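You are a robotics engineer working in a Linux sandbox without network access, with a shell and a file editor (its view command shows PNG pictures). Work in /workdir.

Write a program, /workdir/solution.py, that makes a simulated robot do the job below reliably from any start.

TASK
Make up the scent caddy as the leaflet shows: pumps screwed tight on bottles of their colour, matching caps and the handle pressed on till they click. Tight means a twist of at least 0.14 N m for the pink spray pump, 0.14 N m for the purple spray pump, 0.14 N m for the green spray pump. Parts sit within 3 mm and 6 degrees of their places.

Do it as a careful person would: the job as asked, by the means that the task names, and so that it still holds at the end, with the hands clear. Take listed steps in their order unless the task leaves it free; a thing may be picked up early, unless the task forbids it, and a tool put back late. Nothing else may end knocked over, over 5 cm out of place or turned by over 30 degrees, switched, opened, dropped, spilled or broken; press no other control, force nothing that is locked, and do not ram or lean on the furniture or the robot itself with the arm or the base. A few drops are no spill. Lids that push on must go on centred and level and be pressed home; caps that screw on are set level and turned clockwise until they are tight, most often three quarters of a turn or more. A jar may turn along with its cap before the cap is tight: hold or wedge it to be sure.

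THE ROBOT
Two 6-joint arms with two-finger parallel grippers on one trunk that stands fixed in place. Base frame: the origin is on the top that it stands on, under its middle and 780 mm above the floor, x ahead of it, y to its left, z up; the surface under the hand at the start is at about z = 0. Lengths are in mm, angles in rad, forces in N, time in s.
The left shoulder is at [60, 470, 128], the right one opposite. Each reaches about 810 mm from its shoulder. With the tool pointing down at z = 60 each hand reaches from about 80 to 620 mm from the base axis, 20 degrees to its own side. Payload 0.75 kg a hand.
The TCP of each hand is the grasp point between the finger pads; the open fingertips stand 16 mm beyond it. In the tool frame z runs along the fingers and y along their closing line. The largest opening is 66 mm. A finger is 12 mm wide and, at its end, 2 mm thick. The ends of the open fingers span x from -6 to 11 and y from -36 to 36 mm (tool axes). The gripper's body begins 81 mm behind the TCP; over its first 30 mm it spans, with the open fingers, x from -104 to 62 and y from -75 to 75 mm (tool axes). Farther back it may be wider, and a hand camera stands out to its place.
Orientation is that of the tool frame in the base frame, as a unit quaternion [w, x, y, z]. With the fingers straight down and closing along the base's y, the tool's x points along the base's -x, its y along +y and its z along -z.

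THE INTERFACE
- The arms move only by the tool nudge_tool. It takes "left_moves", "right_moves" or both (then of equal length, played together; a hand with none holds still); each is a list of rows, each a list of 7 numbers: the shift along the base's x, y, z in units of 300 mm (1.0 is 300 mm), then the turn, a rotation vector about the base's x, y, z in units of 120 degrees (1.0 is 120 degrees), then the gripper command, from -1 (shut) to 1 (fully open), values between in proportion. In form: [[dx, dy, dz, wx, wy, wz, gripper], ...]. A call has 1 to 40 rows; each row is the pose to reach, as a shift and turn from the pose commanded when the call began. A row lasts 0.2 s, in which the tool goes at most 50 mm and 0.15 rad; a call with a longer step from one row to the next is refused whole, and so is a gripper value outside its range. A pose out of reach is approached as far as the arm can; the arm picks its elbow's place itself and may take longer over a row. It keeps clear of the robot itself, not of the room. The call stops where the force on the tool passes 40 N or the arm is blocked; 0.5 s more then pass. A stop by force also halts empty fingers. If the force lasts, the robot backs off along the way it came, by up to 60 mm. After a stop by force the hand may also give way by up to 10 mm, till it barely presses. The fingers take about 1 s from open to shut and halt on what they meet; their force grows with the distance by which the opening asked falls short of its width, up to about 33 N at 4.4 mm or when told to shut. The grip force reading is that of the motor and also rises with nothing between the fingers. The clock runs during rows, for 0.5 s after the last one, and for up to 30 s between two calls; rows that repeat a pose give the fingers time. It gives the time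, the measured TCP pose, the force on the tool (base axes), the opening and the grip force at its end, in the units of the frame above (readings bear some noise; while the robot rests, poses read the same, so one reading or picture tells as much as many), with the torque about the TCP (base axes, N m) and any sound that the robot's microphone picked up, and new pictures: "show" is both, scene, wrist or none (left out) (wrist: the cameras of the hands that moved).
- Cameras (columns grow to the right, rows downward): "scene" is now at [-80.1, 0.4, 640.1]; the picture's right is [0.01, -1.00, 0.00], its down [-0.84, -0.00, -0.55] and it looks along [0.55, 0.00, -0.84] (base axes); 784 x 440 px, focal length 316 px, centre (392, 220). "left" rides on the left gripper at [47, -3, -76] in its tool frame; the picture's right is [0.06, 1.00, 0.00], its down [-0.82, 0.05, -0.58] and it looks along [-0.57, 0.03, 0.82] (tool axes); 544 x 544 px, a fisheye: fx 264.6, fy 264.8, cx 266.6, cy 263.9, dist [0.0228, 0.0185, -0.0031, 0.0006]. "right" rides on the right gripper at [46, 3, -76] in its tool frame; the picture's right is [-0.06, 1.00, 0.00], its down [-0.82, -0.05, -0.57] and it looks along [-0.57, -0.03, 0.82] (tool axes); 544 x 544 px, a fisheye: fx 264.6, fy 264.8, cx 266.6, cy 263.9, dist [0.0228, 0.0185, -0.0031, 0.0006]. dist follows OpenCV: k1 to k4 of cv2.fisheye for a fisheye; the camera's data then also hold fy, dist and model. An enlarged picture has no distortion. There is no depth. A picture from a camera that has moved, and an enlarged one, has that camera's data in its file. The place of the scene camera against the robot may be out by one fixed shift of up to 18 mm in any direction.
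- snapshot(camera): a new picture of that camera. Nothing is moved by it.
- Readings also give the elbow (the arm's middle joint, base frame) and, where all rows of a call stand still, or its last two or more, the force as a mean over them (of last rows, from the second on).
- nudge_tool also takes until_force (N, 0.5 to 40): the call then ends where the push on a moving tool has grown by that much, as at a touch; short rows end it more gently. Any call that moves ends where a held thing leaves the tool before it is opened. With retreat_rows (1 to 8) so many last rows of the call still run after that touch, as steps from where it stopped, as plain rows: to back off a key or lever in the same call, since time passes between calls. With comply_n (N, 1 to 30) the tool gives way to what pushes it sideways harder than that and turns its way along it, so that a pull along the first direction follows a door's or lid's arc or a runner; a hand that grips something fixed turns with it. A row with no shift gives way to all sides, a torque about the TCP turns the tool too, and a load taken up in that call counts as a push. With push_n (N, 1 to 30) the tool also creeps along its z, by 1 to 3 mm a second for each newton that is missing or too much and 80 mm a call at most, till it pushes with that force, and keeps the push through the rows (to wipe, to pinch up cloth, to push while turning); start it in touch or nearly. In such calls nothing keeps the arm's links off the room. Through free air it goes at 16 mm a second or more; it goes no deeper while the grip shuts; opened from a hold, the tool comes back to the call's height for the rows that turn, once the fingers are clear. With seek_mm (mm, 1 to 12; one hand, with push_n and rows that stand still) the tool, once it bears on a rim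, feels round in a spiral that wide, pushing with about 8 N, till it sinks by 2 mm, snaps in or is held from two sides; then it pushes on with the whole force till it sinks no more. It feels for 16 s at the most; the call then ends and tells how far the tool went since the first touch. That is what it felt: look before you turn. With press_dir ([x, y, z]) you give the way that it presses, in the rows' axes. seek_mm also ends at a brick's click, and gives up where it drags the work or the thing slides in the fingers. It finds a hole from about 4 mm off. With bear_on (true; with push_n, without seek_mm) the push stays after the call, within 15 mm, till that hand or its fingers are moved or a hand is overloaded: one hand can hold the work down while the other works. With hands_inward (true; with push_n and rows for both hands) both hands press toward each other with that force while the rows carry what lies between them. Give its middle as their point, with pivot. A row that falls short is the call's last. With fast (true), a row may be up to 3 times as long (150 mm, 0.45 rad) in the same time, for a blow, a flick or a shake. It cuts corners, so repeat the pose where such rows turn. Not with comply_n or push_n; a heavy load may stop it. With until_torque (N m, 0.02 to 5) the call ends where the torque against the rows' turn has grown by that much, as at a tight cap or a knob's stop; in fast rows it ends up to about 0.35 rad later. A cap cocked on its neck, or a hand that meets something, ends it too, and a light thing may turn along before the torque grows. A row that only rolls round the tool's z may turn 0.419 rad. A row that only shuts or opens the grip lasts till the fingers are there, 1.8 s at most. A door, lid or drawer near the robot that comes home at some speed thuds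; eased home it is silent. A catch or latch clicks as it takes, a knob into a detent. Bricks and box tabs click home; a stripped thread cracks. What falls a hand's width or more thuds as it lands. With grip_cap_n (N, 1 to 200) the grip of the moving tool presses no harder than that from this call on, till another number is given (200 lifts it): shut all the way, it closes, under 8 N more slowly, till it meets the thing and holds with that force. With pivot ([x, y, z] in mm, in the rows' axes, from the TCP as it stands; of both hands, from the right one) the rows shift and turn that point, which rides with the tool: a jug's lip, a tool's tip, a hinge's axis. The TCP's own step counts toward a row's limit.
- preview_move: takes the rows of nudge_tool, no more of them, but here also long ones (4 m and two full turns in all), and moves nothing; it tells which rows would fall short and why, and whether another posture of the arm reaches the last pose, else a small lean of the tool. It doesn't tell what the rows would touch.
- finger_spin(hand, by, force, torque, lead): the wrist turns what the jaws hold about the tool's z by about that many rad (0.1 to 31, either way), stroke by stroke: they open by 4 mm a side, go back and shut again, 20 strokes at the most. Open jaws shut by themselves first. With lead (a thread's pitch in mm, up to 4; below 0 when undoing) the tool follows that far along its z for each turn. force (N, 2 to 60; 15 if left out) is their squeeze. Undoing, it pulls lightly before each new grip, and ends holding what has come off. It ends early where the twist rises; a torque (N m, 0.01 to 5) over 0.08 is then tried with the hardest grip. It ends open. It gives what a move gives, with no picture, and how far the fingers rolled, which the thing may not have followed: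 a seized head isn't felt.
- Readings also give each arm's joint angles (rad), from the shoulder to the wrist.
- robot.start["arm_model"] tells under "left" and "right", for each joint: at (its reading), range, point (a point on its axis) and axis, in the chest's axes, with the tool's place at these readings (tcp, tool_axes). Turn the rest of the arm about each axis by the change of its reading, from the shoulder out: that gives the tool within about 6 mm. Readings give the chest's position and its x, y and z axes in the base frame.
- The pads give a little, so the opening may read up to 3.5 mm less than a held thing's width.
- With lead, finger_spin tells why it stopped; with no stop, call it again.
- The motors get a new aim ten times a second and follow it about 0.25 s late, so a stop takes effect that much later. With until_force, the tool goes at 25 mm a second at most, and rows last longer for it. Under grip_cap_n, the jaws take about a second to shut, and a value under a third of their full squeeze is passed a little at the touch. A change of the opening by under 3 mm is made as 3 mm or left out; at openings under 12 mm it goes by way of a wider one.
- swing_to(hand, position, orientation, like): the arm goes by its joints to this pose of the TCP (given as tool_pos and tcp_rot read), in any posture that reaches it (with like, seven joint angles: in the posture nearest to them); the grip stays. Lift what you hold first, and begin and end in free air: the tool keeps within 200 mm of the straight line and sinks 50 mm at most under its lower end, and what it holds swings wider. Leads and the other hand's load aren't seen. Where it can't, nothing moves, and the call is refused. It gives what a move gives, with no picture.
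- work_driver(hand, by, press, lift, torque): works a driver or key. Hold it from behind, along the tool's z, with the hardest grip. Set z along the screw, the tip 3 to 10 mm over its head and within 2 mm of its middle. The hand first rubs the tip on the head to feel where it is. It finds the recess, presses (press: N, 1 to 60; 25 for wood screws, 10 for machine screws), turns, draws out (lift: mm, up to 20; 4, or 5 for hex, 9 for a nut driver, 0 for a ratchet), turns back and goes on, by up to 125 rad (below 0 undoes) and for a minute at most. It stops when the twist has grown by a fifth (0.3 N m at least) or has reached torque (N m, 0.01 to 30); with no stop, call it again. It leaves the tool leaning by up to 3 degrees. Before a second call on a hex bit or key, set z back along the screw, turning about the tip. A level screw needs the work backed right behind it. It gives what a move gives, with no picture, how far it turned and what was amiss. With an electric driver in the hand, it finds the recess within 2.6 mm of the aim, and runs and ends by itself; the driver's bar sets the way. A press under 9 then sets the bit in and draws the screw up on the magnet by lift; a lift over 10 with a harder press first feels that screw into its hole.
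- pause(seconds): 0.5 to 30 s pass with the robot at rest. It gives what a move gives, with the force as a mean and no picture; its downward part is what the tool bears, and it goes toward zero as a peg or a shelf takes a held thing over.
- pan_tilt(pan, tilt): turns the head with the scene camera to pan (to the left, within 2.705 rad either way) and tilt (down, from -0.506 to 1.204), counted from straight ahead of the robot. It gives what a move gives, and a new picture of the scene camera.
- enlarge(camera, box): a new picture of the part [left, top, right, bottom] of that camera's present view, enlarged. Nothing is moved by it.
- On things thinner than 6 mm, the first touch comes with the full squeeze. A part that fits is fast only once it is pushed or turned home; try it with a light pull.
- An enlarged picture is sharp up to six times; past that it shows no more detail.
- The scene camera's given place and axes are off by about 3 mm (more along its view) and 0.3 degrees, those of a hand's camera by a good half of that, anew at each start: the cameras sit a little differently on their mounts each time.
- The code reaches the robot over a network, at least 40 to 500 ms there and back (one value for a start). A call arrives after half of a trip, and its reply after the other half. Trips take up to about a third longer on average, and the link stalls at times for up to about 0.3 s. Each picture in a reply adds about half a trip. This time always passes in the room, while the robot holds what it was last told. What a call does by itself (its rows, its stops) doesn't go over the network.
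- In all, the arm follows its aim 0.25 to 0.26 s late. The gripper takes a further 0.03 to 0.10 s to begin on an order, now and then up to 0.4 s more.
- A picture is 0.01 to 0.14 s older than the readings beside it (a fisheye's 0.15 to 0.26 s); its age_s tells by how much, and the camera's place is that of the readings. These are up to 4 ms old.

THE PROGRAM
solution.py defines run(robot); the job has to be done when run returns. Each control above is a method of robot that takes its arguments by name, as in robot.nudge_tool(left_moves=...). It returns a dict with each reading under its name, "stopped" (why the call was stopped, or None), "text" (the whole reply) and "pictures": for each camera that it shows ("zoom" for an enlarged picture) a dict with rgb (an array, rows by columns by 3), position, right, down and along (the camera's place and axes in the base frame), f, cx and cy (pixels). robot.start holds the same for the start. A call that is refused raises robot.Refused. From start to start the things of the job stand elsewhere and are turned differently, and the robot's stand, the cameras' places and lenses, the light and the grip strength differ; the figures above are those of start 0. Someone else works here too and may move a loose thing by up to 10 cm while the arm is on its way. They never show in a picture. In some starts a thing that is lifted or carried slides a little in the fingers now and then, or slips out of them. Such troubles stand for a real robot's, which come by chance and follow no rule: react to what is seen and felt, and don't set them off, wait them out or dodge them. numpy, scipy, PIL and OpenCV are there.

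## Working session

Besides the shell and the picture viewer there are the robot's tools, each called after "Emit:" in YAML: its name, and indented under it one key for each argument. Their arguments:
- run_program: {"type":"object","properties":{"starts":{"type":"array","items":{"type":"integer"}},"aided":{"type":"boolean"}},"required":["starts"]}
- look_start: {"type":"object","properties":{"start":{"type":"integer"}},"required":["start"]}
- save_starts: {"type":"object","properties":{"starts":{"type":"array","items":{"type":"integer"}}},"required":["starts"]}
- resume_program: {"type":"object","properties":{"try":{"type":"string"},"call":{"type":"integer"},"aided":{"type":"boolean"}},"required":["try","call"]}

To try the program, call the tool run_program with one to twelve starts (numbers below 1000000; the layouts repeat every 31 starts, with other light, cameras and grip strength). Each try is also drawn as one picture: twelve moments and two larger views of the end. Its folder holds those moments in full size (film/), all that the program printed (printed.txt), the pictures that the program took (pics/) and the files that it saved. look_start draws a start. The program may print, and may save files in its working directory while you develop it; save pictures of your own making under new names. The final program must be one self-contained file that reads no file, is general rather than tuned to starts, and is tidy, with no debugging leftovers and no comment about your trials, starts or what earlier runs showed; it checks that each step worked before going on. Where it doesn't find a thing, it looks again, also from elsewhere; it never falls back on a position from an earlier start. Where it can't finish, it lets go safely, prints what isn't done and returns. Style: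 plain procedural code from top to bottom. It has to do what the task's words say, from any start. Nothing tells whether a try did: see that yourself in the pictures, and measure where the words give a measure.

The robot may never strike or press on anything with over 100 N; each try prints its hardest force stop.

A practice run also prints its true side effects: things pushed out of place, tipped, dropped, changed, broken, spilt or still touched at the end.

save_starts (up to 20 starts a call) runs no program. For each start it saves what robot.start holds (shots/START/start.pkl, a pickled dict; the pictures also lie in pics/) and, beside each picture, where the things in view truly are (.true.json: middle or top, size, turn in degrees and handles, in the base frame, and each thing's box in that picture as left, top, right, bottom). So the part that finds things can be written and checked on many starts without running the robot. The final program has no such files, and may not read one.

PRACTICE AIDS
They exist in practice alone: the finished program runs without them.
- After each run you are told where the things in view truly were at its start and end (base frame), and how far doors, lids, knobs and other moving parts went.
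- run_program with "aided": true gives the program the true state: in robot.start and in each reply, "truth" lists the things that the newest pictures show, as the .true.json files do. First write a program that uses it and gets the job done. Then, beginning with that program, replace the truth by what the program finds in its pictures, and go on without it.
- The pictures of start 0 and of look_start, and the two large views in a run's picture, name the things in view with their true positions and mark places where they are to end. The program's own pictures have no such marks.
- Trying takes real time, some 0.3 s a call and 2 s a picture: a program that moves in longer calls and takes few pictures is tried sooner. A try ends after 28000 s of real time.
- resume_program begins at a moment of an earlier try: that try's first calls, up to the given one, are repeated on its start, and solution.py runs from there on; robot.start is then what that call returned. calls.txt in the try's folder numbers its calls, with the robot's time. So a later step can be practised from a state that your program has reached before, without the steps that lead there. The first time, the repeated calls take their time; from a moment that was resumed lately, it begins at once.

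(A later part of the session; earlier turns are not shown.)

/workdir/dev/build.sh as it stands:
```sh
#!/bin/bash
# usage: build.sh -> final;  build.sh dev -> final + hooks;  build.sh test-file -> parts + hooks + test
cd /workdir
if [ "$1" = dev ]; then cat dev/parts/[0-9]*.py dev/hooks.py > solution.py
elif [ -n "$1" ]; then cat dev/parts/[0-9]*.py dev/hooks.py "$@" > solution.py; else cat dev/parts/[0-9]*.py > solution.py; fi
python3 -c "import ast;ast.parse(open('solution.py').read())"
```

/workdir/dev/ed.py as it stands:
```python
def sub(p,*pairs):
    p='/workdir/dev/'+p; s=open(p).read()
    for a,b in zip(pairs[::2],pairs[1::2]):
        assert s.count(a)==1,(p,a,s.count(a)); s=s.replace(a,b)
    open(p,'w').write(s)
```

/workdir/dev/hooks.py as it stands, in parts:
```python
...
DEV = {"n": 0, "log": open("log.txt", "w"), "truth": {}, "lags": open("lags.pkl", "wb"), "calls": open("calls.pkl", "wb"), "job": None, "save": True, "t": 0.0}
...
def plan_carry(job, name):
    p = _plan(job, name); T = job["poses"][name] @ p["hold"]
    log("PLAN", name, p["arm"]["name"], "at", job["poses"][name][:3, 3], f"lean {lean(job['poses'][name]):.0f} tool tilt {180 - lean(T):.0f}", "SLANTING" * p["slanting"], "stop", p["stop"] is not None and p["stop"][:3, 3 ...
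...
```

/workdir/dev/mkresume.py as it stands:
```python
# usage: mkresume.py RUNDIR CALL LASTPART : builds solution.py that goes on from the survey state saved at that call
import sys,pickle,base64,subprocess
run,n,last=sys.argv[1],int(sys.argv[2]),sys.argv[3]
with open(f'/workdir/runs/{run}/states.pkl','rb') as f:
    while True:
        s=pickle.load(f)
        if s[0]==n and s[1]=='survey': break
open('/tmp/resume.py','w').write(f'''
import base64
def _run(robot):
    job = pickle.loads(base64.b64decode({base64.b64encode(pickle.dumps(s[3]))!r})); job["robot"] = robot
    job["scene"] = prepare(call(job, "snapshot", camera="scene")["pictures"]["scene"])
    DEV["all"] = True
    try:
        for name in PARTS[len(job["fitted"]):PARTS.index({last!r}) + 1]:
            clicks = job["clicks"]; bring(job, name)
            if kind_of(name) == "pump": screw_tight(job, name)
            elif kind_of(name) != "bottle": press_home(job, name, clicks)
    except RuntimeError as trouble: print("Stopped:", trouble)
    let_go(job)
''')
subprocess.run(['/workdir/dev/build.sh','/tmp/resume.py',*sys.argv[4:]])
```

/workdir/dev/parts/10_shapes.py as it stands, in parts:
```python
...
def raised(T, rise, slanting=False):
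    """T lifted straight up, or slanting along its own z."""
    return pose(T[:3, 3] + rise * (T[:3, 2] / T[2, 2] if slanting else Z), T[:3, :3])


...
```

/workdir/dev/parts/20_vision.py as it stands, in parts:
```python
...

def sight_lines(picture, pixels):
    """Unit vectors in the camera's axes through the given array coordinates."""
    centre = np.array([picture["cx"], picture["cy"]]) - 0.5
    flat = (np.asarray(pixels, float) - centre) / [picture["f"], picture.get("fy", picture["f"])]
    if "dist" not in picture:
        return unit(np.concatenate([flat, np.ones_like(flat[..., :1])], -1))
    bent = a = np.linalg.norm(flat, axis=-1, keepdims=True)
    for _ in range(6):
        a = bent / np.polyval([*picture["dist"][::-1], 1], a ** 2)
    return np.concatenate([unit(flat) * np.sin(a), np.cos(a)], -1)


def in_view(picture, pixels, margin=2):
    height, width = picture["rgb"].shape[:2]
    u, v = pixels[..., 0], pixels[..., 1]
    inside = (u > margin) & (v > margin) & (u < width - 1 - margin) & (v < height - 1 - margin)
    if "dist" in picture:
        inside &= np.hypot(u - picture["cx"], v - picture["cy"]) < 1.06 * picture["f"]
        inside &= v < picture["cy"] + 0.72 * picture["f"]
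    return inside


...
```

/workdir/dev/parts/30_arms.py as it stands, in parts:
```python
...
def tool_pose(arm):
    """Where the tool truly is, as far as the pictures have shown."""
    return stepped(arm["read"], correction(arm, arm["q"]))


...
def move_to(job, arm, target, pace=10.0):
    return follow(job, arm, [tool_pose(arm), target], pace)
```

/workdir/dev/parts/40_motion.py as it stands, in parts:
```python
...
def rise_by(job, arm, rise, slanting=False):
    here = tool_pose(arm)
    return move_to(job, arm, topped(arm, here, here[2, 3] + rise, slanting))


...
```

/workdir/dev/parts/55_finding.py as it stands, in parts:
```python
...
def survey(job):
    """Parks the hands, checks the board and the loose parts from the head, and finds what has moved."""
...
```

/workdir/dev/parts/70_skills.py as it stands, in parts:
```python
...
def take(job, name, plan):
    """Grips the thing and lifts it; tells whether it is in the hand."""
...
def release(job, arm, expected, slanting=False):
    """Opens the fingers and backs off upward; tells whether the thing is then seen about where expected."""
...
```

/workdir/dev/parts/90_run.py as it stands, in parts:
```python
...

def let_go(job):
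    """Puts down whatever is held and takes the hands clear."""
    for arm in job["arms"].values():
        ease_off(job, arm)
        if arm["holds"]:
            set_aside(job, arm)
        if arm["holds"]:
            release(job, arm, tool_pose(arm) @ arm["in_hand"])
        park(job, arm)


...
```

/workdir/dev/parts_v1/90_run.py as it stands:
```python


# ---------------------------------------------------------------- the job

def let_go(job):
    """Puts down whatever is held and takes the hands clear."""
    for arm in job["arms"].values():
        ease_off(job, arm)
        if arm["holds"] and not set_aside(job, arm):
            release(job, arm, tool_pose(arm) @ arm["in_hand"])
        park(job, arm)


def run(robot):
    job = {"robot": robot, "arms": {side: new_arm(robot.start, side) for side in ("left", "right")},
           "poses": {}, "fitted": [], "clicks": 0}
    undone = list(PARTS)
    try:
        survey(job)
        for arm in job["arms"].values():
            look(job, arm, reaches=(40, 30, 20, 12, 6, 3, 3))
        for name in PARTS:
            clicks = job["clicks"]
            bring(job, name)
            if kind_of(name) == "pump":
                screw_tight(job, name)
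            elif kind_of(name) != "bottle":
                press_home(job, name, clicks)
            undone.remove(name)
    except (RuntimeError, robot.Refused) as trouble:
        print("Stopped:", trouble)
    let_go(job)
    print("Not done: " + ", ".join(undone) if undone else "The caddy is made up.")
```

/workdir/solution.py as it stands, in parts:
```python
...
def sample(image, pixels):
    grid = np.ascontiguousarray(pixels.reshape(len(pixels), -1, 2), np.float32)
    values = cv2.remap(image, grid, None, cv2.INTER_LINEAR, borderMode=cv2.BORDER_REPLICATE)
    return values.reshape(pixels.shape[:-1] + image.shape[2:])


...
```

```bash
cd /workdir && grep "PLAN\|< put\|< take\|miss rise \(13\|5\) \|PRINT\|snap\|UNSEEN" runs/044_start5013/log.txt | sed 's/  */ /g; s/nudge_tool right//' | cut -c1-130
```

```text
[ 3] PLAN pink cap right at [ 344.7 -420.1 11.6] lean 90 tool tilt 0 stop [ 239.9 -258.2 20.6]
[ 16] < take pink cap True t=1017 cpu=1
[ 33] < put right board True t=1039 cpu=1
[ 35] PLAN pink cap right at [ 241.7 -256.2 21.2] lean 92 tool tilt 35 stop False
[ 48] < take pink cap True t=1067 cpu=1
[ 60] miss rise 13 beside 1.7 above 19.4 Fz 6.7
[ 63] miss rise 5 beside 3.3 above 18.9 Fz 14.2
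[ 77] miss rise 13 beside 2.8 above 21.3 Fz 12.0
[ 95] miss rise 13 beside 2.9 above 21.2 Fz 10.9
[ 97] < put right pink pump False t=1132 cpu=6
[109] miss rise 13 beside 0.6 above 10.4 Fz 2.8
[112] miss rise 5 beside 1.5 above 2.8 Fz 1.4
[120] < put right board True t=1161 cpu=2
[122] PLAN pink cap right at [ 241.1 -228.6 20.6] lean 88 tool tilt 31 stop False
[138] < take pink cap True t=1194 cpu=1
[159] miss rise 13 beside 2.0 above 5.8 Fz 2.0
[162] miss rise 5 beside 2.4 above 0.9 Fz -1.5
[170] < put right pink pump True t=1239 cpu=4
[192] t=1280 nudge_tool left [-0.5 0.3 -4. 0.4 0.3 -0. ] -> [334.1 48.1 155.5] F [-2.5 3.3 11.5] w 0.0 {'heard': 'snap'}
```

```bash
cd /workdir/dev && python3 - <<'EOF'
from ed import sub
sub('parts/90_run.py', '''def let_go(job):
''', '''def touch_down(job, arm):
    """Lowers what the hand holds by feel till it bears on something, and lets go."""
    for _ in range(60):
        if arm["force"][2] > 8 or not move_to(job, arm, raised(tool_pose(arm), -5)):
            break
    release(job, arm, tool_pose(arm) @ arm["in_hand"])


def let_go(job):
''', '''            release(job, arm, tool_pose(arm) @ arm["in_hand"])
        park''', '''            touch_down(job, arm)
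        park''')
EOF
cd ..
cat > /tmp/td.py <<'EOF'
def bring(job, name):
    DEV["all"] = False; name = "green cap"; survey(job); plan = plan_carry(job, name)
    take(job, name, plan); rise_by(job, plan["arm"], 50); raise RuntimeError("test")
def set_aside(job, arm): pass
EOF
python3 dev/mkresume.py 038_start5013 573 "pink cap" /tmp/td.py
```

```text
(no output)
```

Emit:
resume_program:
  try: "038_start5013"
  call: 573
  aided: true

```text
start 5013: the program ran to its end; ended at 1066 s after 44 calls; force stops 0; side effects: none; picture: runs/045_start5013/film.png
truly, at the start (base frame, mm): pink scent bottle middle [305.0, 225.0, 57.0], turned -90.0 degrees; purple scent bottle middle [305.0, 150.0, 57.0], turned -90.0 degrees; green scent bottle middle [305.0, 300.0, 57.0], turned -90.0 degrees; pink spray pump middle [385.0, -327.0, 71.0], turned -90.0 degrees; purple spray pump middle [385.0, -265.0, 71.0], turned -90.0 degrees; green spray pump middle [385.0, -203.0, 71.0], turned -90.0 degrees; pink dust cap middle [344.0, -412.0, 12.0], turned -1.0 degrees; purple dust cap middle [290.0, -265.0, 22.0], turned -90.0 degrees; green dust cap middle [290.0, -203.0, 22.0], turned -90.0 degrees; grey carrying handle middle [420.0, 225.0, 84.0], turned -90.0 degrees; white bottle holder middle [335.0, -20.0, 31.0], turned -90.0 degrees; scent sprayer board middle [345.0, -20.0, 43.0], turned -90.0 degrees; leaflet middle [630.0, 150.0, 133.0], turned -90.0 degrees; bunch of keys middle [207.0, -444.0, 4.0], turned -90.0 degrees; left brass key middle [200.0, -468.0, 2.0], turned to -60.0 degrees (shut -60.0, open 60.0); right brass key middle [231.0, -481.0, 2.0], turned to -60.0 degrees (shut -60.0, open 60.0)
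truly, at the end (base frame, mm): pink scent bottle middle [336.0, 42.0, 61.0], turned -92.0 degrees; purple scent bottle middle [335.0, -20.0, 61.0], turned -92.0 degrees; green scent bottle middle [335.0, -82.0, 61.0], turned -93.0 degrees; pink spray pump middle [336.0, 42.0, 80.0], turned -88.0 degrees; purple spray pump middle [335.0, -20.0, 80.0], turned -101.0 degrees; green spray pump middle [335.0, -82.0, 80.0], turned -105.0 degrees; pink dust cap middle [344.0, -412.0, 12.0], turned -1.0 degrees; purple dust cap middle [290.0, -265.0, 22.0], turned -90.0 degrees; green dust cap middle [299.0, -194.0, 22.0], turned -90.0 degrees; grey carrying handle middle [420.0, 225.0, 84.0], turned -90.0 degrees; bunch of keys middle [207.0, -444.0, 4.0], turned -90.0 degrees; left brass key middle [200.0, -468.0, 2.0], turned to -60.0 degrees (shut -60.0, open 60.0); right brass key middle [231.0, -481.0, 2.0], turned to -60.0 degrees (shut -60.0, open 60.0); folded blue jersey middle [405.0, -648.0, 93.0], turned -91.0 degrees; folded brown cloth middle [427.0, -675.0, 119.0], its own corners [[293.0, -564.0, 117.0], [295.0, -570.0, 119.0], [299.0, -571.0, 121.0], [306.0, -567.0, 122.0]], 27% lying open; folded teal batik headscarf middle [429.0, -684.0, 126.0], its own corners [[308.0, -580.0, 125.0], [309.0, -586.0, 126.0], [314.0, -586.0, 128.0], [320.0, -583.0, 129.0]], 27% lying open
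truly, parts that move: left brass key turns from -60 (shut) to 60 (open) degrees: -60 at the start, -60 to -60 on the way, -60 at the end; right brass key turns from -60 (shut) to 60 (open) degrees: -60 at the start, -60 to -60 on the way, -60 at the end; heat dial turns from 0 (shut) to 270 (open) degrees: 0 at the start, 0 to 0 on the way, 0 at the end
```

```bash
cd /workdir && dev/build.sh && cp -r dev/parts dev/parts_v8 && python3 - <<'EOF'
import ast,re
src=open('solution.py').read(); tree=ast.parse(src)
names=[n.name for n in tree.body if isinstance(n,ast.FunctionDef)]+[t.id for n in tree.body if isinstance(n,ast.Assign) for t in n.targets if isinstance(t,ast.Name)]
print('unused globals',[n for n in names if len(re.findall(r'\b'+n+r'\b',src))<2 and n!='run'], 'dups',{n for n in names if names.count(n)>1})
for f in ast.walk(tree):
    if isinstance(f,ast.FunctionDef):
        st={n.id for n in ast.walk(f) if isinstance(n,ast.Name) and isinstance(n.ctx,ast.Store)}|{a.arg for a in f.args.args}
        ld={n.id for n in ast.walk(f) if isinstance(n,ast.Name) and isinstance(n.ctx,ast.Load)}
        if st-ld-{'_'}: print(f.name,st-ld-{'_'})
print(len(src.split('\n')),max(map(len,src.split('\n'))), re.findall(r'open\(|truth|pickle|print\(',src))
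import random; random.seed(); L=random.sample(range(10000,999999),12); print(L,[x%31 for x in L])
EOF
```

```text
unused globals ['sight_lines'] dups set()
1506 120 ['print(', 'print(']
[712396, 45634, 329301, 537273, 401887, 313531, 223916, 566657, 566576, 657476, 522538, 207237] [16, 2, 19, 12, 3, 28, 3, 8, 20, 28, 2, 2]
```

```bash
cd /workdir && python3 - <<'EOF'
import re
p='dev/parts/20_vision.py'; s=open(p).read()
a=s.index('def sight_lines'); b=s.index('def in_view'); open(p,'w').write(s[:a]+s[b:])
EOF
dev/build.sh && rm -rf dev/parts_v8 && cp -r dev/parts dev/parts_v8 && python3 -c "import solution" && md5sum solution.py
```

```text
e3df632e31d9d850a1807987cf8c200b  solution.py
```

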